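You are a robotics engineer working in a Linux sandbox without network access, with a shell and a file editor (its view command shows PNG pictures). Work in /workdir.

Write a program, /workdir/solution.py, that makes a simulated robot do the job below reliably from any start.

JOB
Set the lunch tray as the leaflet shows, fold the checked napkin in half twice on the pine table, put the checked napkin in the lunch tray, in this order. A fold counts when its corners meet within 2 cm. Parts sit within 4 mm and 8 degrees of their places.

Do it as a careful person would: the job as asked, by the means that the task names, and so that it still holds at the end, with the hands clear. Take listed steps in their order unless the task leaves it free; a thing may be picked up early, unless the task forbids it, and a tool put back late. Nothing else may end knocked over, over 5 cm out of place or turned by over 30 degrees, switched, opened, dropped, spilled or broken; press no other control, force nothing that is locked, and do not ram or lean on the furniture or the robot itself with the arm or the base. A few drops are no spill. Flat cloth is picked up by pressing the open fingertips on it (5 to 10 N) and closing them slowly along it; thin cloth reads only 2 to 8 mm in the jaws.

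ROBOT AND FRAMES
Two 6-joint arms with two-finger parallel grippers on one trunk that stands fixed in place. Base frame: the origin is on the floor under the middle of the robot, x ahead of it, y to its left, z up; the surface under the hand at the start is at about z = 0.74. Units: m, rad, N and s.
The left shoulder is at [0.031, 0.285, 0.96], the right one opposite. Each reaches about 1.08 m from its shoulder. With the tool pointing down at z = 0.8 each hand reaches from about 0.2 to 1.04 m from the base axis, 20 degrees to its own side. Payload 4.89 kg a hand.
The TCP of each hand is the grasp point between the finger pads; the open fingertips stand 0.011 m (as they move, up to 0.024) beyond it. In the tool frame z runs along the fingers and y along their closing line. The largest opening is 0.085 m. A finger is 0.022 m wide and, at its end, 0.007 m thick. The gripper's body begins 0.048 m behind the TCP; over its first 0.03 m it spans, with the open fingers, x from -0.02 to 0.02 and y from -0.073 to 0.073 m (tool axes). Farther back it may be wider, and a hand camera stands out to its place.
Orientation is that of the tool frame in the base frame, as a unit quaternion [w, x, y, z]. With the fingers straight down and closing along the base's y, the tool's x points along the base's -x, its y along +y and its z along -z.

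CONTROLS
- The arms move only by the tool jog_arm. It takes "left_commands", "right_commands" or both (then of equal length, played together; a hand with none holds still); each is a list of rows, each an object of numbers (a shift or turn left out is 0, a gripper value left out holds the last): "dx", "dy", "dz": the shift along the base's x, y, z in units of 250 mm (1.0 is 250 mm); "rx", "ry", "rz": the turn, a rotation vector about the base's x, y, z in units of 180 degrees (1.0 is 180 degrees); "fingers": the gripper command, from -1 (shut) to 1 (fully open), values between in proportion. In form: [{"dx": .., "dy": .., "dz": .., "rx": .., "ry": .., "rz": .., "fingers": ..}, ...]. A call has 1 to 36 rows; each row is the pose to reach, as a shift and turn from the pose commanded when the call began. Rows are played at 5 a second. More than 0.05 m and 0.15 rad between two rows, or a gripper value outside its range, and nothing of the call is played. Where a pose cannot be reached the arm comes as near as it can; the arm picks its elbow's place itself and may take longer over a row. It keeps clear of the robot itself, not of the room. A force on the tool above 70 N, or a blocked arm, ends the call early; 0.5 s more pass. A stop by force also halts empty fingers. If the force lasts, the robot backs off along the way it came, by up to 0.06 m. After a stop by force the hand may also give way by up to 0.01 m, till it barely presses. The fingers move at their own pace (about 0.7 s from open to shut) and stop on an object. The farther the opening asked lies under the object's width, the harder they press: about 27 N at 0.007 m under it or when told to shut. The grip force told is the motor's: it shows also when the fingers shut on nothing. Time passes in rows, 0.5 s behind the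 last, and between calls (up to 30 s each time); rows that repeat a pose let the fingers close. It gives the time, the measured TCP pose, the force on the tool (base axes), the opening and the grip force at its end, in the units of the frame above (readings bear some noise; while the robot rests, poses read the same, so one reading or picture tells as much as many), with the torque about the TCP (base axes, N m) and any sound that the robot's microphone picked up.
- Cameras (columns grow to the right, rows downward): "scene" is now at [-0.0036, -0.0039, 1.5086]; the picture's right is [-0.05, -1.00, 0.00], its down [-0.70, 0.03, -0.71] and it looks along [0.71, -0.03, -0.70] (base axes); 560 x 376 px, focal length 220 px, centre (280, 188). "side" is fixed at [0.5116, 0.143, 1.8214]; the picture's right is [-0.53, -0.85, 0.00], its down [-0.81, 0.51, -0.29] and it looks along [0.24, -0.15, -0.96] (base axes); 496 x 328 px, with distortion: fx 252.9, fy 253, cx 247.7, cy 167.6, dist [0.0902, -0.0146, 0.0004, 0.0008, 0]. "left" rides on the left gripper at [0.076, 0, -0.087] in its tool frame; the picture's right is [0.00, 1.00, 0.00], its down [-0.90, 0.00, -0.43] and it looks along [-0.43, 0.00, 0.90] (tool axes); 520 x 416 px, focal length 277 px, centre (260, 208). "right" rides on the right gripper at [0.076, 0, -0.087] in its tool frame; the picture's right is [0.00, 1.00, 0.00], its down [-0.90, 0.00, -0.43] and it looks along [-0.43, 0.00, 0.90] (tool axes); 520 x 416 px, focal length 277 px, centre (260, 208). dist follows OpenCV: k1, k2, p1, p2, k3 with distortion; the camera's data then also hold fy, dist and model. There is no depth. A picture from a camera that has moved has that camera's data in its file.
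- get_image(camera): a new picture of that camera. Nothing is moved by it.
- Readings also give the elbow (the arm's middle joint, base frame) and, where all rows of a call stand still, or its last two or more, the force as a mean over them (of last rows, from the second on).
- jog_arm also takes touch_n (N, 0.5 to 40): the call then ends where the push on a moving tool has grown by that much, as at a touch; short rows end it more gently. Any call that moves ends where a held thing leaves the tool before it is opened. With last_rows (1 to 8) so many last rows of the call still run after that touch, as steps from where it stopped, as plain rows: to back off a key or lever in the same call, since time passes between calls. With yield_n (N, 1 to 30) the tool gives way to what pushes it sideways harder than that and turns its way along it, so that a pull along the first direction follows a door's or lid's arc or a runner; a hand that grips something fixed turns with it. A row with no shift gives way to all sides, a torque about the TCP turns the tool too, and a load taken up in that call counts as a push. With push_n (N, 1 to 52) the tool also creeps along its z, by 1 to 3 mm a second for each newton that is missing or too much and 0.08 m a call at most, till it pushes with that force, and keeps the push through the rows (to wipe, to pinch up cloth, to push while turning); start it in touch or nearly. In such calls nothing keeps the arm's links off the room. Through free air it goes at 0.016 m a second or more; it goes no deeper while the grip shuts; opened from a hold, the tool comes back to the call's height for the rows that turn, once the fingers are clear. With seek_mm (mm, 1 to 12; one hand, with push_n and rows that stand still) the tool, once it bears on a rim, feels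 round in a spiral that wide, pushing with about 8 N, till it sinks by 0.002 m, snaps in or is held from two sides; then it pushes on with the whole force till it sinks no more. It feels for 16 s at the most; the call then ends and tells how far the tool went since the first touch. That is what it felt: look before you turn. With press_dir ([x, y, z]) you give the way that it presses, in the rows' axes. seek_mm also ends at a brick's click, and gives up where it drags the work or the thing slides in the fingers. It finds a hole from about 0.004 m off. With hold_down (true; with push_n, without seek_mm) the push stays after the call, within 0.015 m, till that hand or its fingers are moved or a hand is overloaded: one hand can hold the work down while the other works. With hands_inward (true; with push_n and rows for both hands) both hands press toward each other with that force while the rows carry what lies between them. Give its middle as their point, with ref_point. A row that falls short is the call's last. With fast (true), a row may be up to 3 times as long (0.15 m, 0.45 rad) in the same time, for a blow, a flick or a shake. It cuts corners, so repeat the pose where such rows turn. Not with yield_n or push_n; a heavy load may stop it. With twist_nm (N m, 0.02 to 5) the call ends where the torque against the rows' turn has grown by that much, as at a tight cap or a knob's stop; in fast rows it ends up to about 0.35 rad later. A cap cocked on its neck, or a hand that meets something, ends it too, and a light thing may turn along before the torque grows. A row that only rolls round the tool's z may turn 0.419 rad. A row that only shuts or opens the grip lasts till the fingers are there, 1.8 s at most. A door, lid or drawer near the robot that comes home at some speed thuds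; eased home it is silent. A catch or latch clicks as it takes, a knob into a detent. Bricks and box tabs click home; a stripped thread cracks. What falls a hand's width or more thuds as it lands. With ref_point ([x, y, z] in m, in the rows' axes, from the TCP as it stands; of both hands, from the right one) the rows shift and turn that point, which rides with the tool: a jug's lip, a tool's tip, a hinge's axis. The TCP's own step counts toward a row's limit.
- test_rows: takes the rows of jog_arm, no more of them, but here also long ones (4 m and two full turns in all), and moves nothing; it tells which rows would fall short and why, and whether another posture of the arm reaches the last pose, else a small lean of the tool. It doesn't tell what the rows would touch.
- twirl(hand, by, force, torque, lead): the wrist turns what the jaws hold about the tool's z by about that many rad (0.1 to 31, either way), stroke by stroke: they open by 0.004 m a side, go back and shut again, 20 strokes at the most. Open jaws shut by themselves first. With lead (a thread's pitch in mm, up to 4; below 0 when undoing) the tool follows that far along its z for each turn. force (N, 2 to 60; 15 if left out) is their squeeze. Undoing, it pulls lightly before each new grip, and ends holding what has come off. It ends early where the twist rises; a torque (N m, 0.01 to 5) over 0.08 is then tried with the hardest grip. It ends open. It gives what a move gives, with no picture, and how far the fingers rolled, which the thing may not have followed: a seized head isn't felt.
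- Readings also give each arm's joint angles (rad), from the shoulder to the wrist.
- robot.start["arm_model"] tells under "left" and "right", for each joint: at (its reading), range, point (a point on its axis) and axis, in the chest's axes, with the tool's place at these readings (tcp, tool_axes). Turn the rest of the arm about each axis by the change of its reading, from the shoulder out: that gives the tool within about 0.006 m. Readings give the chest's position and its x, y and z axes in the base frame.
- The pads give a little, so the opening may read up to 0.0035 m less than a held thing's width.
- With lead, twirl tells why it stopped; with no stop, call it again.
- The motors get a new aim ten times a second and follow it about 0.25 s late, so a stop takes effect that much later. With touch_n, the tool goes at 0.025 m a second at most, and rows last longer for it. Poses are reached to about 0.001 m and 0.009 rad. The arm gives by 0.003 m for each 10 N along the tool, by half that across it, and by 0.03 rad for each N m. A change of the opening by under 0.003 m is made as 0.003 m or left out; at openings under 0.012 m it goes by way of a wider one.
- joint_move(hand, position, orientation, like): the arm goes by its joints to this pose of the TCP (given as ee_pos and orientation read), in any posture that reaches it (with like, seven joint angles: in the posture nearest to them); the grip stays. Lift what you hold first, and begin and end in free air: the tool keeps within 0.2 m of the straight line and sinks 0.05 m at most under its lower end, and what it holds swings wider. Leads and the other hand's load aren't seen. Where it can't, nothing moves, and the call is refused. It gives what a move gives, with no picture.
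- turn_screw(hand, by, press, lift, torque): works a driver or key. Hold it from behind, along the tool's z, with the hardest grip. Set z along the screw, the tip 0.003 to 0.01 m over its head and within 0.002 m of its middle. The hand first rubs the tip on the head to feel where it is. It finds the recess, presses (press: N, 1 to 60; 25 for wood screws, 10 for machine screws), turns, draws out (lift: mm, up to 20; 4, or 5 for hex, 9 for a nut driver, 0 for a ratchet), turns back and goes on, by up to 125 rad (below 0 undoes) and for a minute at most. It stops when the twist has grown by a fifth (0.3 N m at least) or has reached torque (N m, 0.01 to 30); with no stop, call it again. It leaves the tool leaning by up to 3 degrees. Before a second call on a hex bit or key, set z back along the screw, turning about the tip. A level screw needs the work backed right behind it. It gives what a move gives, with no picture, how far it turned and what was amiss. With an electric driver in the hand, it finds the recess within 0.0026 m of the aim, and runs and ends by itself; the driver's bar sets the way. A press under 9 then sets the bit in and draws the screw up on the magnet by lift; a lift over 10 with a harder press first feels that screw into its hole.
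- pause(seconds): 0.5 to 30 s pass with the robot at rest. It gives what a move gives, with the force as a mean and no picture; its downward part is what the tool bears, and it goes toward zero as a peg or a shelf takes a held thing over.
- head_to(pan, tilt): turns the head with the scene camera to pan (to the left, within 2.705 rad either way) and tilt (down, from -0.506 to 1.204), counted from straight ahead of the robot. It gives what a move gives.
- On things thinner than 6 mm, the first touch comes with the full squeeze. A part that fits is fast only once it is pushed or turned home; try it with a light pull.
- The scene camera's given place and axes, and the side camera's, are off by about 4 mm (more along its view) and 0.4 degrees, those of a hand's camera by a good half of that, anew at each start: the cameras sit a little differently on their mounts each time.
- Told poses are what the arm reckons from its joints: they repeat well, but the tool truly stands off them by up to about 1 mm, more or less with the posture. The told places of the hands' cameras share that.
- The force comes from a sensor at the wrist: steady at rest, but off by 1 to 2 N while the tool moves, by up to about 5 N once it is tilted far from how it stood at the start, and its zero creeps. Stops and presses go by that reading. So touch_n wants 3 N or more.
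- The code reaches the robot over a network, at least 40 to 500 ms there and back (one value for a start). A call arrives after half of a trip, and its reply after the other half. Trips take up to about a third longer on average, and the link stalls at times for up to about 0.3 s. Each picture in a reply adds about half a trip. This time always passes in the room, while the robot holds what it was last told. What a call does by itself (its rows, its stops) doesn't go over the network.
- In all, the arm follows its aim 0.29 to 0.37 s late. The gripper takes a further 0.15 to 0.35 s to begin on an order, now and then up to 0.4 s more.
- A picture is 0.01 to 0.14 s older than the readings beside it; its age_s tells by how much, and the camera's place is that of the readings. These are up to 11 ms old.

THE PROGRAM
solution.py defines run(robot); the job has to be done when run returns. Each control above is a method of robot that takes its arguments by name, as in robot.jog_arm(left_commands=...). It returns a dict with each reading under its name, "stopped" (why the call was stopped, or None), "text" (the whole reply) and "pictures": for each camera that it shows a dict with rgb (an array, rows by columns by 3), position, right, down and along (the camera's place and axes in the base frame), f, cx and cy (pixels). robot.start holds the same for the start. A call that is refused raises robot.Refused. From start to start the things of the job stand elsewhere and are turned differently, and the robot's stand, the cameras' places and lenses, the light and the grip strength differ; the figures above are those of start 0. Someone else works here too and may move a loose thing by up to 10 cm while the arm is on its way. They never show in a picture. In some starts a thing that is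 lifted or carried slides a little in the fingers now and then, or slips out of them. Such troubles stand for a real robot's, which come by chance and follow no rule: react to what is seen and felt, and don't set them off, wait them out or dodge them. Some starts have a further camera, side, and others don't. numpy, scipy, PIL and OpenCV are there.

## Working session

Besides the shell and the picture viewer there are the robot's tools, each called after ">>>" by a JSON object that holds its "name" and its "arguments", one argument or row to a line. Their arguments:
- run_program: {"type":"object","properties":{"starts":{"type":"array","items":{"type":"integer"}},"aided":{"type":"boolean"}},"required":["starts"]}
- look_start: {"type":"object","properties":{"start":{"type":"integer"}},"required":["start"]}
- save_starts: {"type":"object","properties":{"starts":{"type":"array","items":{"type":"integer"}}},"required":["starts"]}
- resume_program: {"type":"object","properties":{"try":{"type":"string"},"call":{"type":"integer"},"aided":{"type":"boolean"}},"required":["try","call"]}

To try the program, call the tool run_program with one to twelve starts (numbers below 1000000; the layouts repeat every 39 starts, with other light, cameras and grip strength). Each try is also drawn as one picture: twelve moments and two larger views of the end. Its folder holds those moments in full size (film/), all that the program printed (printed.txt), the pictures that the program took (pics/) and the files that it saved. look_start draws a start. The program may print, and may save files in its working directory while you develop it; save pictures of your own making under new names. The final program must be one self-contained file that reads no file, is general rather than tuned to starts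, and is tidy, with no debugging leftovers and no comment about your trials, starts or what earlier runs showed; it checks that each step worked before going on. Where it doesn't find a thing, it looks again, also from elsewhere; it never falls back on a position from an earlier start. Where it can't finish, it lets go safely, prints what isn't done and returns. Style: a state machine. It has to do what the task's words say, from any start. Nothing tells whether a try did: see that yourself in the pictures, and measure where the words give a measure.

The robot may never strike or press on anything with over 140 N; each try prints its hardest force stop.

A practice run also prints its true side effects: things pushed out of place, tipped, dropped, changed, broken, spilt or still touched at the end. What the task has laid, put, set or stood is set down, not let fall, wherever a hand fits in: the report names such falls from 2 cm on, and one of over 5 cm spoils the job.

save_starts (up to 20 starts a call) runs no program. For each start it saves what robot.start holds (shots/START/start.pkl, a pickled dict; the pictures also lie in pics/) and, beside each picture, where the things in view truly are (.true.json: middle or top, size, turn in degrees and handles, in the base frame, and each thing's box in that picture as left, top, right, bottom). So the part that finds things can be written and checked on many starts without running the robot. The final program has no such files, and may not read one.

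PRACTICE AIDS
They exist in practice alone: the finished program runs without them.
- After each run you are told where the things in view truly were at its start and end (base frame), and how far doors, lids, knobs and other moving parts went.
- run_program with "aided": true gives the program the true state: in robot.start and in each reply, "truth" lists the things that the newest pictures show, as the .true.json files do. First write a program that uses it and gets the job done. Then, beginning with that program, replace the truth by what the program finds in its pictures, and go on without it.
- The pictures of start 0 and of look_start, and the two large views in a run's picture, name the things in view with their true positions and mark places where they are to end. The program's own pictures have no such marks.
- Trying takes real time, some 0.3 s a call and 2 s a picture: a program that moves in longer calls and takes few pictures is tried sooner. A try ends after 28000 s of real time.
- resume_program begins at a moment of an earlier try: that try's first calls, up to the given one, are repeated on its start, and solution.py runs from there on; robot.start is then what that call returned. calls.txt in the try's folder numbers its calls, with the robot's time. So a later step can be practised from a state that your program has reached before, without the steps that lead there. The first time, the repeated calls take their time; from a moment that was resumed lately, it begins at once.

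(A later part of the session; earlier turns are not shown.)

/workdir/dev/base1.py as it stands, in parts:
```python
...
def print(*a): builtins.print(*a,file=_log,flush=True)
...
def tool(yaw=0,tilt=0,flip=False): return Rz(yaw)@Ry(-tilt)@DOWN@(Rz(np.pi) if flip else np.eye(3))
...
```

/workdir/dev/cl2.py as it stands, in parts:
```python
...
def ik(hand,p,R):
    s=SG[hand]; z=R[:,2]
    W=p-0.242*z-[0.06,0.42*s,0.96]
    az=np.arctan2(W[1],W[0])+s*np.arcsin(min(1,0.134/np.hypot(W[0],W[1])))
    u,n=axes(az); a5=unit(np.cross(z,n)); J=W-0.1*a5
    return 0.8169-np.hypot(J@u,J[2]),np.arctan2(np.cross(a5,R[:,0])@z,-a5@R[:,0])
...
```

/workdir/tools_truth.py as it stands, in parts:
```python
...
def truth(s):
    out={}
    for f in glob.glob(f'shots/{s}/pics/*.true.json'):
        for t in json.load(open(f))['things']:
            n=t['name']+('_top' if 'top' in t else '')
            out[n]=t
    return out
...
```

View /workdir/tmp/a.png

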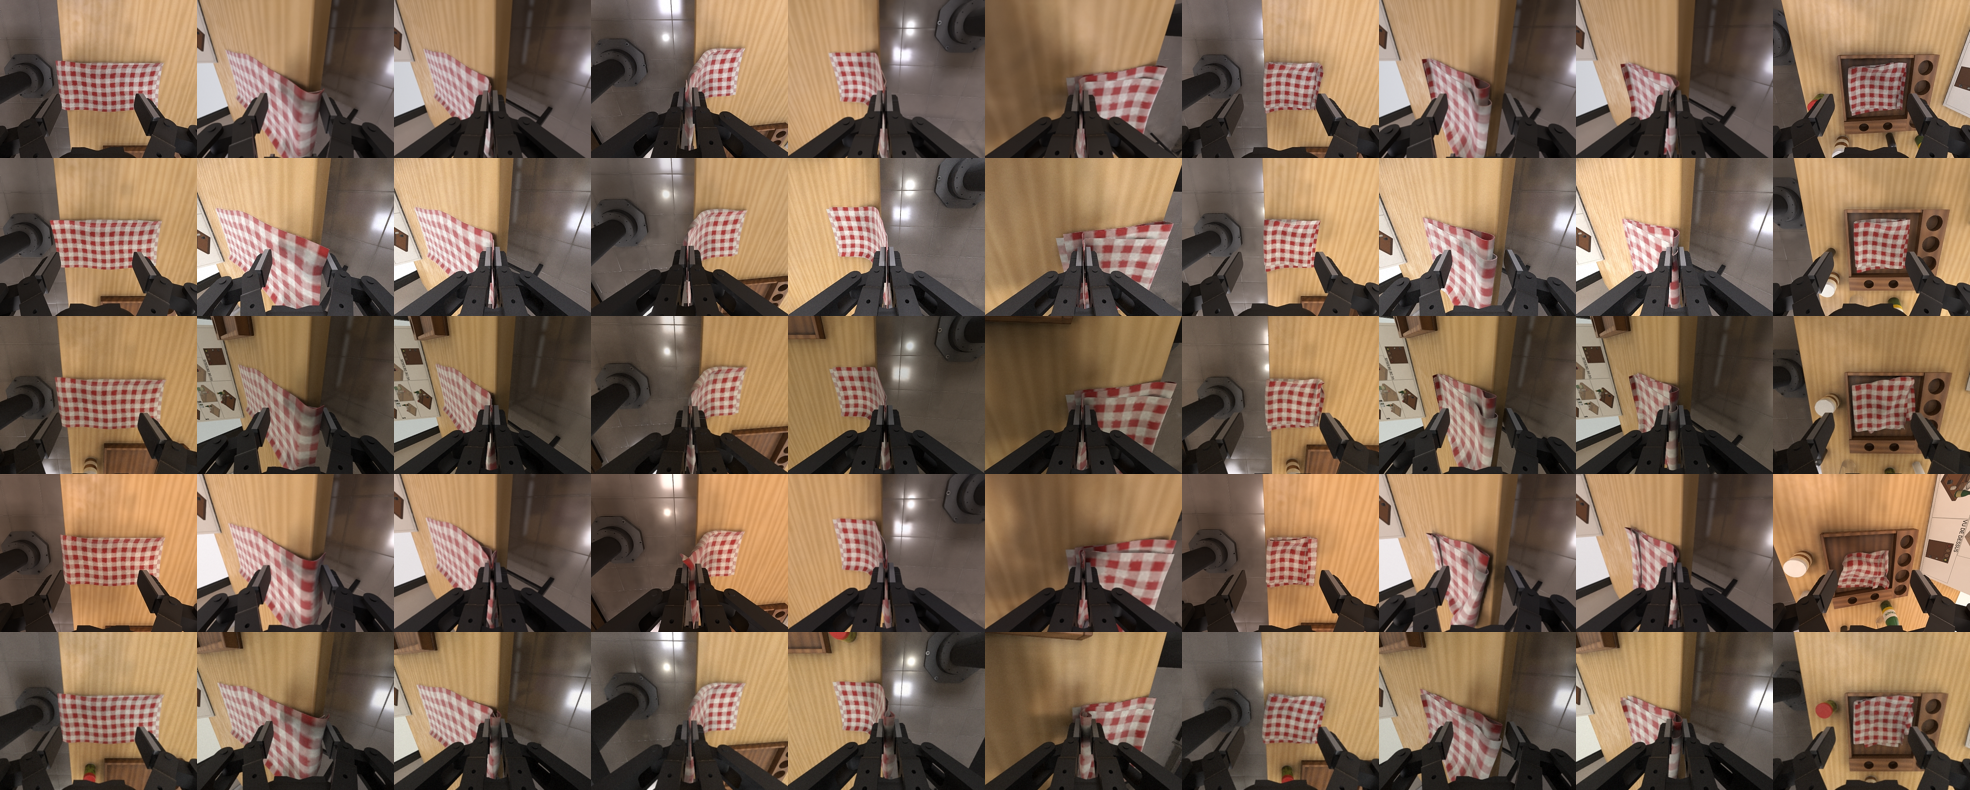

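```bash
cd /workdir; ls; ls dev; cat dev/base1.py; cat dev/cl2.py
```

```text
dev
pics
runs
shots
solution.py
start0
tmp
tools_truth.py
base0.py
base1.py
cl.py
cl2.py
exp10.py
exp11.py
exp12.py
exp13.py
exp14.py
exp15.py
exp2.py
exp3.py
exp4.py
exp5.py
exp6.py
exp7.py
exp8.py
exp9.py
ids.py
kin.py
mont.py
show.py
vis.py
import numpy as np, time, json
from scipy.spatial.transform import Rotation as Rot
np.set_printoptions(precision=4,suppress=True,linewidth=200)
import builtins
_log=open('log.txt','w')
def print(*a): builtins.print(*a,file=_log,flush=True)
DOWN=np.diag([-1.,1,-1])
UP=np.array([0,0,1.])
def quat2R(q): return Rot.from_quat([q[1],q[2],q[3],q[0]]).as_matrix()
def Rz(a): return Rot.from_rotvec([0,0,a]).as_matrix()
def Ry(a): return Rot.from_rotvec([0,a,0]).as_matrix()
def Rx(a): return Rot.from_rotvec([a,0,0]).as_matrix()
def tool(yaw=0,tilt=0,flip=False): return Rz(yaw)@Ry(-tilt)@DOWN@(Rz(np.pi) if flip else np.eye(3))
def unit(v): return v/np.linalg.norm(v)
def fing(gap): return float(np.clip(2*gap/0.085-1,-1,1))
class Bot:
    def __init__(s,robot):
        s.r=robot; s.last=robot.start; s.truth={}; s.upd(robot.start)
    def upd(s,rep):
        if 'left_ee_pos' in rep: s.last=rep
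        for t in rep.get('truth',[]) or []:
            s.truth[t['name']+('_top' if 'top' in t else '')]=t
        return rep
    def pose(s,h): return np.array(s.last[h+'_ee_pos']),quat2R(s.last[h+'_orientation'])
    def play(s,paths,tag='',**kw):
        # paths: {hand:[(p,R,gap)]}
        cm={}
        for h,path in paths.items():
            p0,R0=s.pose(h); rows=[]
            for p,R,g in path:
                row=dict(zip(('dx','dy','dz'),map(float,(p-p0)/0.25))); row.update(zip(('rx','ry','rz'),map(float,Rot.from_matrix(R@R0.T).as_rotvec()/np.pi)))
                if g is not None: row['fingers']=fing(g)
                rows.append(row)
            cm[h+'_commands']=rows
        t=time.time()
        rep=s.upd(s.r.jog_arm(**cm,**kw))
        for h in paths:
            print(tag,h[0],paths[h][-1][0],'->',rep[h+'_ee_pos'],rep['stopped'],'t',rep['t'],'F',rep[h+'_wrist_force'],'gap',rep[h+'_finger_gap'],rep[h+'_grip_force'],'wall %.1f'%(time.time()-t))
        return rep
    def moves(s,goals,step=0.04,tag='mv',n=None,**kw):
        st={};N=1
        for h,(p,R,g) in goals.items():
            p0,R0=s.pose(h)
            p=p0 if p is None else np.array(p,float); R=R0 if R is None else R
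            rv=Rot.from_matrix(R@R0.T).as_rotvec(); d=p-p0
            N=int(max(N,np.ceil(np.linalg.norm(d)/step),np.ceil(np.linalg.norm(rv)/0.13)))
            st[h]=(p0,R0,d,rv,g)
        N=n or N
        return s.play({h:[(p0+d*i/N,Rot.from_rotvec(rv*i/N).as_matrix()@R0,g) for i in range(1,N+1)] for h,(p0,R0,d,rv,g) in st.items()},tag,**kw)
    def move(s,h,p=None,R=None,g=None,**kw): return s.moves({h:(p,R,g)},**kw)
    def img(s,c):
        return s.upd(s.r.get_image(camera=c))['pictures'][c]
    def nap(s,c='side'):
        s.img(c); n=s.truth['checked napkin']; print('  NAP',n['own_corners'],'top',n['top_z'],'open',n.get('lies_open'),{k:v for k,v in n.items() if k not in('name','centre','corners','own_corners','top_z','lies_open','box')}); return np.array(n['own_corners'])
    def pinch(s,h,p,R,gap=0.035,push=7,n=8):
        s.move(h,[p[0],p[1],0.74+0.035],R,gap,tag='pre')
        s.move(h,[p[0],p[1],0.74+0.005],R,gap,step=0.005,touch_n=4,tag='touch')
        p0,R0=s.pose(h)
        s.play({h:[(p0,R0,gap)]*3+[(p0,R0,gap*(1-(i+1)/n)) for i in range(n)]+[(p0,R0,0)]*2},'pinch',push_n=push)
H=('left','right'); SG={'left':1,'right':-1}; TZ=0.74
def axes(a): return np.array([np.cos(a),np.sin(a),0]),np.array([-np.sin(a),np.cos(a),0])
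def ik(hand,p,R):
    s=SG[hand]; z=R[:,2]
    W=p-0.242*z-[0.06,0.42*s,0.96]
    az=np.arctan2(W[1],W[0])+s*np.arcsin(min(1,0.134/np.hypot(W[0],W[1])))
    u,n=axes(az); a5=unit(np.cross(z,n)); J=W-0.1*a5
    return 0.8169-np.hypot(J@u,J[2]),np.arctan2(np.cross(a5,R[:,0])@z,-a5@R[:,0])
def spare(q): return min(min(s,(3.05-abs(r))*0.2) for s,r in (ik(k,*q[k][:2]) for k in q))
FLIP=[False]
def one(k,tip,a,lean,g):
    ex,ey=axes(a); z=np.sin(lean)*ex-np.cos(lean)*UP; x=(SG[k] if not FLIP[0] else -1)*ey
    R=np.column_stack([x,np.cross(z,x),z])
    return tip-0.024*z,R,g
def pair(c,a,w,h,g=0,lean=0,fit=False):
    ex,ey=axes(a); out={}
    for k in H:
        tip=np.array([c[0],c[1],TZ+h])+SG[k]*w*ey
        q=one(k,tip,a,lean,g); l=lean
        if fit:
            d=0.02*np.sign(ik(k,*one(k,tip,a,l+0.02,g)[:2])[0]-ik(k,*q[:2])[0])
            while ik(k,*q[:2])[0]<0.015 and abs(l)<0.8:
                l+=d; q=one(k,tip,a,l,g)
        out[k]=q
    return out
def leans(q): return max(np.arccos(-q[k][1][2,2]) for k in q)
def seq(b,L,tag,**kw):
    for i in range(0,len(L),36):
        rep=b.play({k:[q[k] for q in L[i:i+36]] for k in H},tag,**kw)
    e=max(np.linalg.norm(b.pose(k)[0]-L[-1][k][0]) for k in H)
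    if e>0.008 and not kw: print('RESULT short',tag,round(e,3),rep['stopped'],[round(spare(q),3) for q in L[::3]])
def glide(b,K,w,tag,step=0.016,g=0):
    V=[np.array([k[0][0],k[0][1],k[2],k[1]*0.17,k[3]*0.14]) for k in K]
    L=[pair(v,v[3]/0.17,w,v[2],g,v[4]/0.14,True) for v in dense(V,step)+[V[-1]]]
    prev={k:b.pose(k) for k in H}; out=[]
    for q in L:
        rv={k:Rot.from_matrix(q[k][1]@prev[k][1].T).as_rotvec() for k in H}
        n=int(max(max(np.ceil(np.linalg.norm(rv[k])/0.13),np.ceil(np.linalg.norm(q[k][0]-prev[k][0])/0.04)) for k in H)) or 1
        for i in range(1,n+1): out.append({k:(prev[k][0]+(q[k][0]-prev[k][0])*i/n,Rot.from_rotvec(rv[k]*i/n).as_matrix()@prev[k][1],g) for k in H})
        prev=q
    seq(b,out,tag)
def pinch(b,c,a,w,gap,push=7,h=0.006,n=7,sh=0):
    ex,ey=axes(a)
    b.moves(pair(c,a,w,0.10,gap)); b.moves(pair(c,a,w,h,gap))
    seq(b,[pair(c,a,w,h,gap)]*4+[pair(c+sh*ex*min(1,(i+1)/n),a,w,h,gap*max(0,1-(i+1)/n)) for i in range(n+1)],'pinch',push_n=push,press_dir=[0,0,-1])
def dense(pts,step):
    out=[]
    for a,b in zip(pts[:-1],pts[1:]):
        n=int(np.ceil(np.linalg.norm(b-a)/step))
        out+=[a+(b-a)*(i+1)/n for i in range(n)]
    return out
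def release(b,gap,d):
    b.moves({h:(None,None,gap) for h in H},n=4)
    b.moves({h:(b.pose(h)[0]+0.04*UP+d,None,None) for h in H},step=0.015)
    b.moves({h:(b.pose(h)[0]+0.06*UP,None,None) for h in H},step=0.03)
def look(b):
    C=b.nap(); c=np.array(b.truth['checked napkin']['centre'])
    b.moves({'right':([0.55,-0.3,1.0],tool(1.2),None)})
    b.moves({'left':([c[0]-0.03,c[1]+0.06,0.95],tool(-1.57,-0.15),0.085)})
    b.img('left'); C=b.nap()
    b.moves({'left':([0.65,0.35,0.95],tool(-np.pi/2),0.085)})
    return C
W1=0.143
def lay1(e,a,lean=0):
    ex,ey=axes(a)
    return [(e+0.19*ex,a,0.17,lean),(e+0.175*ex,a,0.13,lean),(e+0.135*ex,a,0.12,lean),(e,a,0.01,lean)]
def plan1(xe,yt):
    best=None
    for a in (-1.45,-1.35):
        ex,ey=axes(a)
        for ov in (-0.03,-0.01,0.01,0.025):
            for dy in (0,0.04,0.08,0.12):
                e=np.array([xe-ov+0.161*ey[0],yt+0.02+dy-0.19*ex[1]+0.1*ey[1],0])
                Q=[pair(c,a,W1,h,0,0,True) for c,a,h,l in lay1(e,a)[::3]]+[pair(e+0.075*ex,a+np.pi/2,0.055,0.05)]
                s=min(spare(q) for q in Q)
                sc=min(s,0.015)-0.4*max(ov,-0.01)-0.01*leans(Q[0])-0.04*leans(Q[1])-0.01*dy+0.01*abs(a)
                if best is None or sc>best[0]: best=(sc,s,e,a,[round(leans(q),2) for q in Q],ov,dy)
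    return best
```

```bash
cd /workdir; cat dev/exp15.py; cat dev/vis.py; cat dev/show.py; cat dev/kin.py; cat tools_truth.py; head -c 600 dev/ids.py
```

```text
X=np.array([1.,0,0]); Y=np.array([0,1.,0])
def rel(C):
    D=(C-C.mean(0))[:,:2]*1000
    return D.round().astype(int).tolist(),'max %.0f'%max(np.linalg.norm(p-q) for p in D for q in D)
def P(x,y): return np.array([x,y,0.])
def edge_grasp(b,xe,yc,w,l,g=0.06,deep=0.022):
    x0=xe-0.005+g/2*np.cos(l); h0=-deep+g/2*np.sin(l)
    b.moves(pair(P(x0-0.02,yc),0,w+0.02,0.12,g,0.3))
    glide(b,[(P(x0-0.02,yc),0,0.12,0.3),(P(x0-0.05,yc),0,0.05,l),(P(x0-0.05,yc),0,h0,l),(P(x0,yc),0,h0,l)],w,'reach',0.02,g)
    b.img('right'); b.nap()
    n=8
    seq(b,[pair(P(x0+(xe-0.003-x0)*t,yc),0,w,h0+(0.004-h0)*t,g*(1-t),l) for t in list(np.arange(1,n+1)/n)+[1,1,1]],'edge')
    b.img('right'); return b.nap()
def plan1(xe,yt,ov):
    a=-np.pi/2; best=None
    for dy in (0,0.03,0.06,0.09,0.12):
        e=P(xe-ov+0.161,yt+0.02+dy+0.19)
        Q=[pair(c,a,W1,h,0,0,True) for c,a,h,l in lay1(e,a)[::3]]
        sc=min(min(spare(q) for q in Q),0.015)-0.02*leans(Q[0])-0.04*leans(Q[1])-0.03*dy
        if best is None or sc>best[0]: best=(sc,e,a)
    return best[1:]
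def main(robot):
    b=Bot(robot)
    sid=IDS[tuple(robot.start['left_ee_pos'])]
    ov,l,lend,short,back=CFG[sid]
    C=b.nap(); tb=np.array(b.truth['pine table_top']['top']); xe=tb[0]-0.355; yt=tb[1]-0.095
    c=C.mean(0); ex=unit(C[3]-C[0]+C[2]-C[1]); a=np.arctan2(ex[1],ex[0])
    FLIP[0]=True
    if spare(pair(c,a,W1,0.05))<0.015:
        c=(C[0]+C[1])/2+0.035*ex
        b.moves(pair(c,a,0.125,0.10,0.02,0,True)); b.moves(pair(c,a,0.125,0.006,0.02,0,True))
        c1=np.array([xe+0.035,yt+0.19,0.74]); n=12
        Q=pair(c,a,0.125,0.006,0.02,0,True); Z=pair(c,a,0.125,0.006,0.02)
        L=[pair(c+(c1-c)*(i+1)/n,a*(1-(i+1)/n),0.125,0.006,0.02) for i in range(n)]
        seq(b,[Q]*3+[{k:(q[k][0]+Q[k][0]-Z[k][0],q[k][1]@Z[k][1].T@Q[k][1],0.02) for k in H} for q in L],'drag',push_n=3,press_dir=[0,0,-1])
        b.moves({h:(b.pose(h)[0]+0.05*UP,None,None) for h in H},step=0.015)
        C=b.nap()
        c=C.mean(0); ex=unit(C[3]-C[0]+C[2]-C[1]); a=np.arctan2(ex[1],ex[0])
    pinch(b,c,a,W1,0.035)
    e,a1=plan1(xe,yt,ov); K=lay1(e,a1)
    glide(b,[(c,a,0,0),(c,a,0.19,0),(K[0][0],a1,0.19,0),K[0]],W1,'lift'); b.nap()
    glide(b,K,W1,'lay'); release(b,0.025,0)
    FLIP[0]=False
    C=look(b); ex,ey=axes(a1)
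    print('RESULT1',[(round(1000*v@ex),round(1000*v@ey)) for v in (C[3]-C[0],C[2]-C[1])],'ends',((C[1:3]-[xe,0,TZ])[:,::2]*1000).round().tolist())
    yc=(C[1][1]+C[2][1])/2+0.079; w=0.057
    C=edge_grasp(b,xe,yc,w,l)
    tab=np.linalg.norm((C[1]+C[2])[::2]/2-[xe-0.003,TZ+0.004])
    print('RESULT grasp',((C[1:3]-[xe,0,TZ])[:,::2]*1000).round().tolist(),b.last['left_finger_gap'],b.last['right_finger_gap'])
    top=P(xe-back,yc)
    glide(b,[(P(xe-0.003,yc),0,0.004,l),(P(xe-0.015,yc),0,0.06,0.5),(top,0,0.17,0.1)],w,'lift2')
    b.img('left'); b.img('right'); C=b.nap()
    far=(C[0]+C[3])/2; dy=far[1]+0.079-yc; xf=far[0]-tab-short
    print('RESULT far',(far-[xe,yc-0.079,TZ]).round(3),'tab %.3f'%tab)
    glide(b,[(top,0,0.17,0.1),(P(xf-0.09,yc+dy*0.4),0,0.125,0),(P(xf-0.03,yc+dy*0.8),0,0.06,lend*0.7),(P(xf,yc+dy),0,0.012,lend)],w,'arc',0.012)
    C=b.nap(); b.img('right'); print('RESULT held',rel(C),'far moved',((C[0]+C[3])/2-far).round(3))
    b.moves({h:(b.pose(h)[0]+0.002*UP,None,0.02) for h in H},n=4)
    b.moves({h:(b.pose(h)[0]+0.03*X+0.004*UP,None,None) for h in H},step=0.01)
    b.moves({h:(b.pose(h)[0]+0.08*UP-0.03*X,None,None) for h in H})
    C=look(b)
    print('RESULT2',CFG[sid],rel(C),'spine',round(C[:,0].mean()-0.158-xe,3))
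    yc=C[:,1].mean()+0.079
    edge_grasp(b,xe,yc,w,l,0.065)
    print('RESULT grasp',b.last['left_finger_gap'],b.last['right_finger_gap'])
    g=np.array([tb[0]-0.129,tb[1]-0.203,0.74]); c=P(xe-0.003,yc)
    glide(b,[(c,0,0.004,l),(c+0.06*X,0,0.19,0.3),(g+0.075*X,0,0.19,0.5)],w,'lift3')
    C=b.nap(); print('RESULT hang',rel(C),(1000*(C[:,2]-C[:,2].mean())).round(),C[:,2].mean().round(3))
    glide(b,[(g+0.075*X,0,0.19,0.5),(g+0.075*X,0,0.135,0.5),(g+0.05*X,0,0.115,0.5),(g-0.06*X,0,0.024,0.5)],w,'lay3')
    print('RESULT laid',rel(b.nap()))
    release(b,0.02,-0.01*X)
    b.moves(pair(g,0,0.12,0.2,0.05,0.3))
    C=look(b)
    print('RESULT3',rel(C),((np.array(b.truth['checked napkin']['centre'])-g)*1000).round())
def run(robot):
    try: main(robot)
    except Exception as e:
        import traceback; print('RESULT crash',repr(e))
CFG={26:(0.03,0.8,-0.4,0.0,0.04),9:(0.025,0.7,-0.2,0.0,0.04),8:(0.03,0.9,-0.4,0.0,0.05),16:(0.035,0.8,-0.5,0.0,0.04),2:(0.03,0.7,-0.4,0.0,0.04)}
import numpy as np, json, cv2
from PIL import Image
def load(path):
    path=path.replace('.png','')
    d=json.load(open(path+'.json'))
    p={k:(np.array(v) if isinstance(v,list) else v) for k,v in d.items()}
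    p['rgb']=np.array(Image.open(path+'.png').convert('RGB'))
    return p
def project(p,X):
    X=np.asarray(X,float)-p['position']
    z=X@p['along']
    return np.stack([p['cx']+p['f']*(X@p['right'])/z,p['cy']+p['f']*(X@p['down'])/z],-1)
def unproject(p,uv,z):
    uv=np.asarray(uv,float)
    d=p['along']+((uv[...,0:1]-p['cx'])*p['right']+(uv[...,1:2]-p['cy'])*p['down'])/p['f']
    return p['position']+d*((z-p['position'][2])/d[...,2:3])
def ortho(p,c,half,res,z,off=0.5):
    n=int(2*half/res)
    a=half-(np.arange(n)+0.5)*res
    X=np.stack([c[0]+a[:,None]+0*a[None,:],c[1]+a[None,:]+0*a[:,None],np.full((n,n),z)],-1)
    uv=(project(p,X)-off).astype(np.float32)
    return cv2.remap(p['rgb'],uv[...,0],uv[...,1],cv2.INTER_CUBIC)
import sys,glob,subprocess; sys.path.insert(0,'dev')
from mont import mont
import re
def last(): return max(int(d.split('/')[1].split('_')[0]) for d in glob.glob('runs/*'))
n=last(); F=[]
cols=int(sys.argv[1]); sc=float(sys.argv[2]); crop=eval(sys.argv[3]); pat=sys.argv[4]
for s in sys.argv[5:]:
    d=f'runs/{n:03d}_start{s}'
    print(d)
    for l in open(glob.glob(d+'/**/log.txt',recursive=True)[0]):
        if re.search(pat,l): print('  ',l.rstrip()[:150])
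    F+=[f for f in sorted(glob.glob(d+'/pics/*.png')) if ('left' in f or 'right' in f) and '/000' not in f]
mont(F,'tmp/a.png',cols,sc,crop)
import numpy as np
def ik(hand,p,R):
    """returns dict with slack (m of unused reach), j1, j5, j6"""
    s=1 if hand=='left' else -1
    base=np.array([0.06,0.42*s,0.96]); z=R[:,2]
    W=p-0.242*z-base
    d=np.hypot(W[0],W[1]); az=np.arctan2(W[1],W[0])+s*np.arcsin(0.134/d)
    u=np.array([np.cos(az),np.sin(az),0]); n=np.array([-u[1],u[0],0])
    a5=np.cross(z,n); a5/=np.linalg.norm(a5)
    J=W-0.1*a5
    r=np.hypot(J@u,J[2])
    # roll of the tool about its z, zero when -x_tool lies along a5
    roll=np.arctan2(np.cross(a5,-R[:,0])@z,a5@-R[:,0])
    el=np.arccos(np.clip((r*r-0.425**2-0.392**2)/(2*0.425*0.392),-1,1))
    return dict(slack=0.8169-r,j1=-s*az,j6=-roll,el=el,r=r,j5=np.arccos(z@n),J=J+base,W=W+base,u=u,n=n,a5=a5)
if __name__=='__main__':
    from scipy.spatial.transform import Rotation as Rot
    DOWN=np.diag([-1.,1,-1]); Rz=lambda a:Rot.from_rotvec([0,0,a]).as_matrix(); Ry=lambda a:Rot.from_rotvec([0,a,0]).as_matrix()
    tool=lambda y,t=0:Rz(y)@Ry(-t)@DOWN
    for ang,tl,w in((0,0,.05),(0,.1,.038),(-1.57,.15,.062)):
        c=np.array([.68,.12,.95]); ey=Rz(ang)@[0,1,0]
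        for h,s in(('left',1),('right',-1)):
            k=ik(h,c+s*w*ey,tool(ang-s*np.pi/2,tl)); print(h,{a:round(float(b),3) for a,b in k.items() if np.ndim(b)==0})
import json,glob
def truth(s):
    out={}
    for f in glob.glob(f'shots/{s}/pics/*.true.json'):
        for t in json.load(open(f))['things']:
            n=t['name']+('_top' if 'top' in t else '')
            out[n]=t
    return out
if __name__=='__main__':
    for s in range(39):
        T=truth(s)
        print('==',s, [f.split('_')[-1] for f in glob.glob(f'shots/{s}/pics/*.png')])
        for n,t in T.items():
            if 'corners' in t: print('  ',n,t['centre'],[c[:2] for c in t['own_corners']],t['top_z'])
            else: print('  ',n,t.get('centre',t.get('top')),t['size'],t['yaw'])
IDS={(0.6318, 0.1608, 1.0149): 0, (0.6042, 0.248, 1.0512): 1, (0.6224, 0.2472, 1.0882): 2, (0.5561, 0.2114, 1.0092): 3, (0.5623, 0.3537, 0.9954): 4, (0.5461, 0.1269, 1.0615): 5, (0.6382, 0.0688, 0.9837): 6, (0.6961, 0.3056, 1.017): 7, (0.5317, 0.1765, 1.0679): 8, (0.5776, 0.1806, 1.0479): 9, (0.5993, 0.0932, 1.0007): 10, (0.5506, 0.1045, 0.9965): 11, (0.5038, 0.2461, 1.0888): 12, (0.6465, 0.3668, 1.089): 13, (0.5387, 0.1549, 1.0816): 14, (0.5935, 0.2717, 1.0648): 15, (0.5445, 0.1328, 1.0529): 16, (0.6451, 0.0411, 1.0086): 17, (0.5962, 0.1378, 1.0872): 18, (0.6247, 0.2453, 1.014): 19, (0.5789, 
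```

View /workdir/start0/pics/000_scene.png

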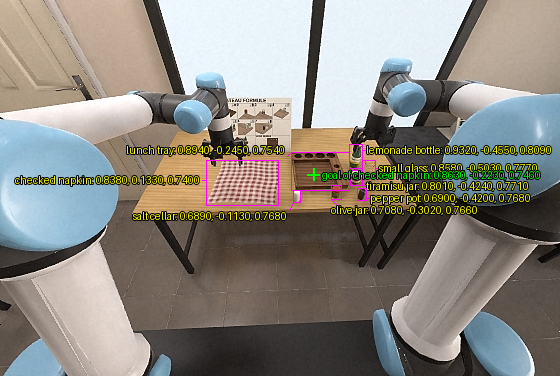

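```bash
cd /workdir; ls runs | tail -12; ls runs/019_start9 runs/019_start9/*; cat dev/mont.py; cat shots/0/pics/000_scene.true.json | head -c 5000
```

```text
017_start1
018_start16
018_start19
018_start26
018_start35
018_start8
018_start9
019_start16
019_start2
019_start26
019_start8
019_start9
runs/019_start9/calls.txt
runs/019_start9/film.png
runs/019_start9/log.txt
runs/019_start9/printed.txt
runs/019_start9/solution.py

runs/019_start9:
calls.txt
film
film.png
log.txt
pics
printed.txt
solution.py

runs/019_start9/film:
00_0s.png
01_16s.png
02_29s.png
03_35s.png
04_51s.png
05_64s.png
06_76s.png
07_88s.png
08_101s.png
09_110s.png
10_124s.png
11_135s.png

runs/019_start9/pics:
000_left.json
000_left.png
000_right.json
000_right.png
000_scene.json
000_scene.png
000_side.json
000_side.png
001_side.json
001_side.png
009_side.json
009_side.png
016_side.json
016_side.png
020_left.json
020_left.png
021_side.json
021_side.png
026_right.json
026_right.png
027_side.json
027_side.png
030_right.json
030_right.png
031_side.json
031_side.png
034_left.json
034_left.png
035_right.json
035_right.png
036_side.json
036_side.png
039_side.json
039_side.png
040_right.json
040_right.png
045_side.json
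045_side.png
049_left.json
049_left.png
050_side.json
050_side.png
056_right.json
056_right.png
057_side.json
057_side.png
059_right.json
059_right.png
060_side.json
060_side.png
065_side.json
065_side.png
068_side.json
068_side.png
074_side.json
074_side.png
077_left.json
077_left.png
078_side.json
078_side.png
import sys
from PIL import Image
def mont(files,out,cols=3,scale=1.0,crop=None):
    ims=[Image.open(f).convert('RGB') for f in files]
    if crop: ims=[i.crop(crop) for i in ims]
    w=int(max(i.size[0] for i in ims)*scale); h=int(max(i.size[1] for i in ims)*scale)
    W=Image.new('RGB',(w*min(cols,len(ims)),h*((len(ims)+cols-1)//cols)))
    for k,i in enumerate(ims):
        W.paste(i.resize((int(i.size[0]*scale),int(i.size[1]*scale)),Image.BICUBIC),((k%cols)*w,(k//cols)*h))
    W.save(out)
if __name__=='__main__':
    mont(sys.argv[4:],sys.argv[1],int(sys.argv[2]),float(sys.argv[3]))
{"time_s": 0.0, "things": [{"name": "olive jar", "centre": [0.708, -0.302, 0.766], "size": [0.041, 0.041, 0.052], "yaw": -108.0, "tilt": 0, "foot_top_z": [0.74, 0.792], "box": [331, 185, 341, 199]}, {"name": "tiramisu jar", "centre": [0.801, -0.424, 0.771], "size": [0.047, 0.047, 0.062], "yaw": -95.0, "tilt": 0, "foot_top_z": [0.74, 0.802], "box": [350, 170, 362, 185]}, {"name": "small glass", "centre": [0.858, -0.503, 0.777], "size": [0.052, 0.052, 0.075], "yaw": -84.0, "tilt": 0, "foot_top_z": [0.74, 0.815], "box": [362, 160, 375, 178]}, {"name": "lemonade bottle", "centre": [0.932, -0.455, 0.809], "size": [0.048, 0.048, 0.138], "yaw": 72.0, "tilt": 0, "foot_top_z": [0.74, 0.878], "box": [349, 144, 362, 168]}, {"name": "salt cellar", "centre": [0.689, -0.113, 0.768], "size": [0.03, 0.03, 0.056], "yaw": 22.0, "tilt": 0, "foot_top_z": [0.74, 0.796], "box": [293, 190, 300, 202]}, {"name":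 "pepper pot", "centre": [0.69, -0.42, 0.768], "size": [0.03, 0.03, 0.056], "yaw": -117.0, "tilt": 0, "foot_top_z": [0.74, 0.796], "box": [357, 188, 366, 200]}, {"name": "checked napkin", "centre": [0.838, 0.133, 0.74], "corners": [[0.663, -0.012, 0.741], [0.985, -0.039, 0.741], [1.005, 0.284, 0.741], [0.683, 0.311, 0.741]], "top_z": 0.743, "own_corners": [[0.683, 0.311, 0.741], [0.663, -0.012, 0.741], [0.985, -0.039, 0.741], [1.005, 0.284, 0.741]], "lies_open": 1.0, "box": [206, 160, 278, 205]}, {"name": "pine table", "top": [0.992, -0.02, 0.74], "size": [1.29, 0.71], "yaw": -90.0}, {"name": "lunch tray", "top": [0.863, -0.223, 0.746], "size": [0.2, 0.2], "yaw": -90.0}, {"name": "lunch tray", "centre": [0.894, -0.245, 0.754], "size": [0.26, 0.278, 0.028], "yaw": -90.0, "tilt": 0, "foot_top_z": [0.74, 0.768], "box": [291, 152, 349, 190]}]}
```

```bash
cd /workdir; python3 dev/show.py 5 0.7 None "RESULT|NAP" 9 | cut -c1-170
```

```text
runs/019_start9
     NAP [[0.61, 0.392, 0.741], [0.605, 0.07, 0.741], [0.928, 0.059, 0.741], [0.932, 0.382, 0.741]] top 0.743 open 1.0 {}
     NAP [[0.892, 0.063, 0.76], [0.569, 0.076, 0.757], [0.559, 0.067, 0.757], [0.881, 0.049, 0.763]] top 0.917 open 0.1 {}
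     NAP [[0.891, 0.114, 0.741], [0.568, 0.116, 0.738], [0.559, 0.109, 0.738], [0.882, 0.11, 0.741]] top 0.752 open 0.54 {}
     NAP [[0.891, 0.114, 0.741], [0.568, 0.116, 0.738], [0.559, 0.109, 0.738], [0.882, 0.11, 0.741]] top 0.752 open 0.54 {}
   RESULT1 [(4, -9), (7, -9)] ends [[-19.0, -2.0], [-28.0, -2.0]]
     NAP [[0.891, 0.114, 0.741], [0.568, 0.116, 0.738], [0.561, 0.111, 0.741], [0.883, 0.11, 0.741]] top 0.753 open 0.53 {}
     NAP [[0.883, 0.114, 0.741], [0.572, 0.117, 0.759], [0.565, 0.112, 0.769], [0.874, 0.109, 0.741]] top 0.769 open 0.51 {}
   RESULT grasp [[-15.0, 19.0], [-22.0, 29.0]] 0.0032 0.0024
     NAP [[0.734, 0.112, 0.741], [0.544, 0.117, 0.929], [0.544, 0.111, 0.941], [0.724, 0.107, 0.741]] top 0.941 open 0.32 {}
   RESULT far [ 0.142 -0.003  0.001] tab 0.025
     NAP [[0.738, 0.112, 0.741], [0.708, 0.114, 0.771], [0.711, 0.109, 0.782], [0.729, 0.107, 0.741]] top 0.782 open 0.27 {}
   RESULT held ([[16, 2], [-14, 4], [-11, -2], [7, -4]], 'max 30') far moved [0.005 0.    0.   ]
     NAP [[0.738, 0.112, 0.741], [0.728, 0.113, 0.743], [0.743, 0.108, 0.741], [0.728, 0.107, 0.741]] top 0.76 open 0.28 {}
     NAP [[0.738, 0.112, 0.741], [0.728, 0.113, 0.743], [0.743, 0.108, 0.741], [0.728, 0.107, 0.741]] top 0.76 open 0.28 {}
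   RESULT2 (0.025, 0.7, -0.2, 0.0, 0.04) ([[4, 2], [-6, 3], [9, -2], [-6, -3]], 'max 16') spine -0.011
     NAP [[0.738, 0.112, 0.741], [0.728, 0.113, 0.743], [0.743, 0.108, 0.741], [0.728, 0.107, 0.741]] top 0.76 open 0.28 {}
     NAP [[0.73, 0.117, 0.741], [0.71, 0.115, 0.744], [0.727, 0.113, 0.742], [0.72, 0.112, 0.741]] top 0.762 open 0.26 {}
   RESULT grasp 0.0071 0.0071
     NAP [[0.881, -0.195, 0.78], [0.897, -0.199, 0.805], [0.893, -0.203, 0.788], [0.883, -0.199, 0.79]] top 0.95 open 0.05 {}
   RESULT hang ([[-8, 4], [8, 0], [4, -4], [-6, 0]], 'max 16') [-11.  14.  -3.  -1.] 0.791
     NAP [[0.883, -0.194, 0.747], [0.876, -0.202, 0.75], [0.891, -0.201, 0.748], [0.887, -0.197, 0.747]] top 0.783 open 0.26 {}
   RESULT laid ([[-1, 5], [-8, -4], [7, -3], [3, 2]], 'max 15')
     NAP [[0.883, -0.194, 0.747], [0.876, -0.203, 0.75], [0.892, -0.201, 0.748], [0.887, -0.197, 0.747]] top 0.766 open 0.28 {}
     NAP [[0.883, -0.194, 0.747], [0.876, -0.203, 0.75], [0.892, -0.201, 0.748], [0.887, -0.197, 0.747]] top 0.766 open 0.28 {}
   RESULT3 ([[-1, 5], [-8, -4], [8, -2], [3, 2]], 'max 16') [-7.  0.  9.]
```

View /workdir/tmp/a.png

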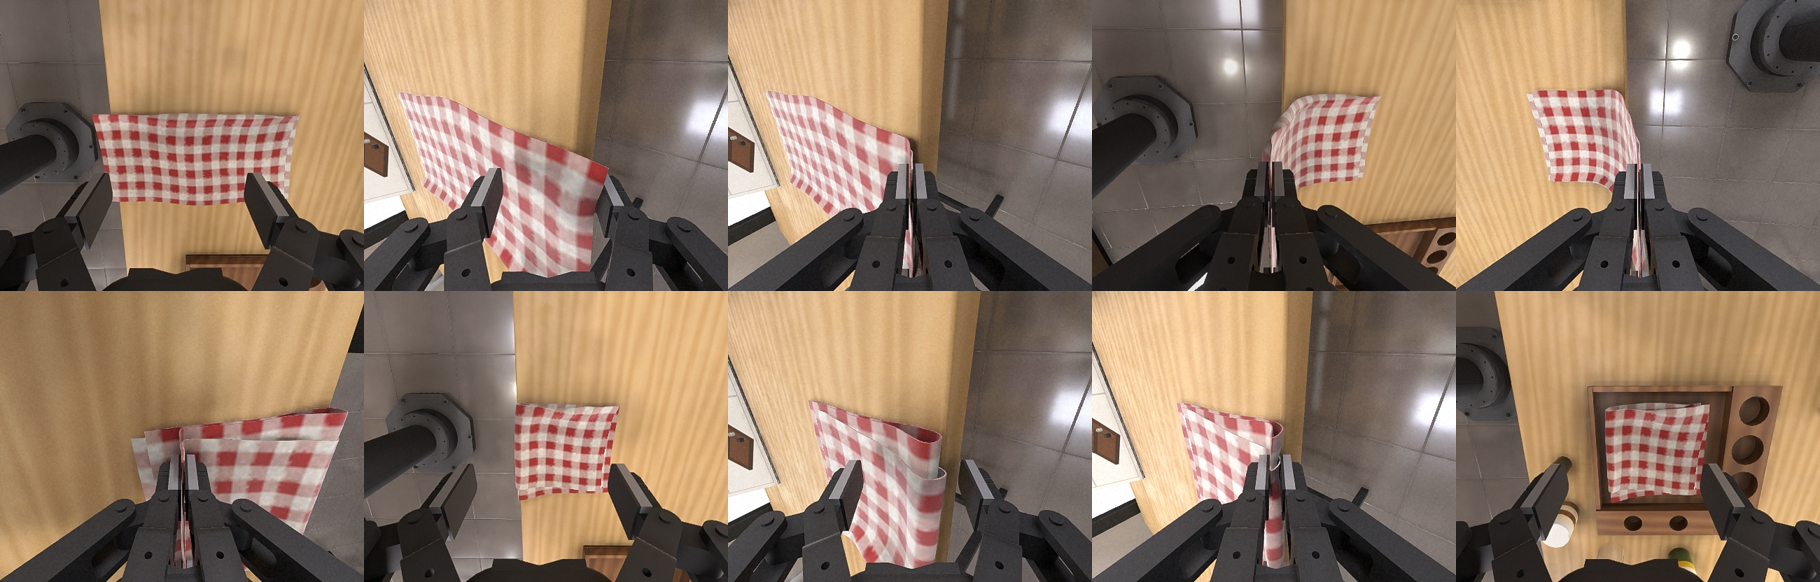

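```bash
cd /workdir; cat > tmp/reach.py <<'E'
import sys; sys.path.insert(0,'.'); 
import numpy as np
from tools_truth import truth
exec(open('dev/base1.py').read().replace("_log=open('log.txt','w')","_log=sys.stdout")); exec(open('dev/cl2.py').read())
PK={'olive jar':(.1057,.0935),'tiramisu jar':(.1057,.0323),'small glass':(.1057,-.0317),'lemonade bottle':(.1057,-.094),'salt cellar':(.0065,-.1047),'pepper pot':(-.0738,-.1047)}
def mintilt(h,p):
    for t in np.arange(0,1.2,0.02):
        if max(ik(h,p,tool(y,t))[0] for y in np.arange(-1.5,1.5,0.1))>0.012: return round(t,2)
    return 9
seen=set()
for s in range(39):
    T=truth(s); tr=np.array(T['lunch tray']['centre']); tb=T['pine table_top']['top']
    row=[]
    for n,o in PK.items():
        c=np.array(T[n]['centre']); h=T[n]['size'][2]
        row.append('%.2f,%5.2f %.2f/%.2f'%(c[0],c[1],mintilt('right',np.array([c[0],c[1],0.74+h+0.03])),mintilt('right',np.array([tr[0]+o[0],tr[1]+o[1],0.74+h+0.04]))))
    P=np.array([T[n]['centre'][:2] for n in PK]); D=np.linalg.norm(P[:,None]-P[None],axis=2)+np.eye(6)
    print(s,tb[:2],' | '.join(row),'min %.3f bot %.3f'%(D.min(),D[3].min()))
E
python3 tmp/reach.py
```

```text
0 [0.992, -0.02] 0.71,-0.30 0.00/0.30 | 0.80,-0.42 0.00/0.24 | 0.86,-0.50 0.00/0.20 | 0.93,-0.46 0.00/0.22 | 0.69,-0.11 0.00/0.00 | 0.69,-0.42 0.00/0.00 min 0.088 bot 0.088
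1 [0.842, 0.18] 0.55,-0.02 0.00/0.06 | 0.53, 0.06 0.00/0.00 | 0.85,-0.29 0.00/0.00 | 0.62,-0.25 0.00/0.00 | 0.57,-0.08 0.00/0.00 | 0.53,-0.16 0.00/0.00 min 0.065 bot 0.125
2 [0.842, 0.13] 0.56,-0.01 0.00/0.00 | 0.68,-0.30 0.00/0.00 | 0.88,-0.42 0.00/0.00 | 0.64,-0.37 0.00/0.00 | 0.75,-0.31 0.00/0.00 | 0.53,-0.13 0.00/0.00 min 0.080 bot 0.087Traceback (most recent call last):
  File "/workdir/tmp/reach.py", line 12, in <module>
    T=truth(s); tr=np.array(T['lunch tray']['centre']); tb=T['pine table_top']['top']
                            ~^^^^^^^^^^^^^^
KeyError: 'lunch tray'
```

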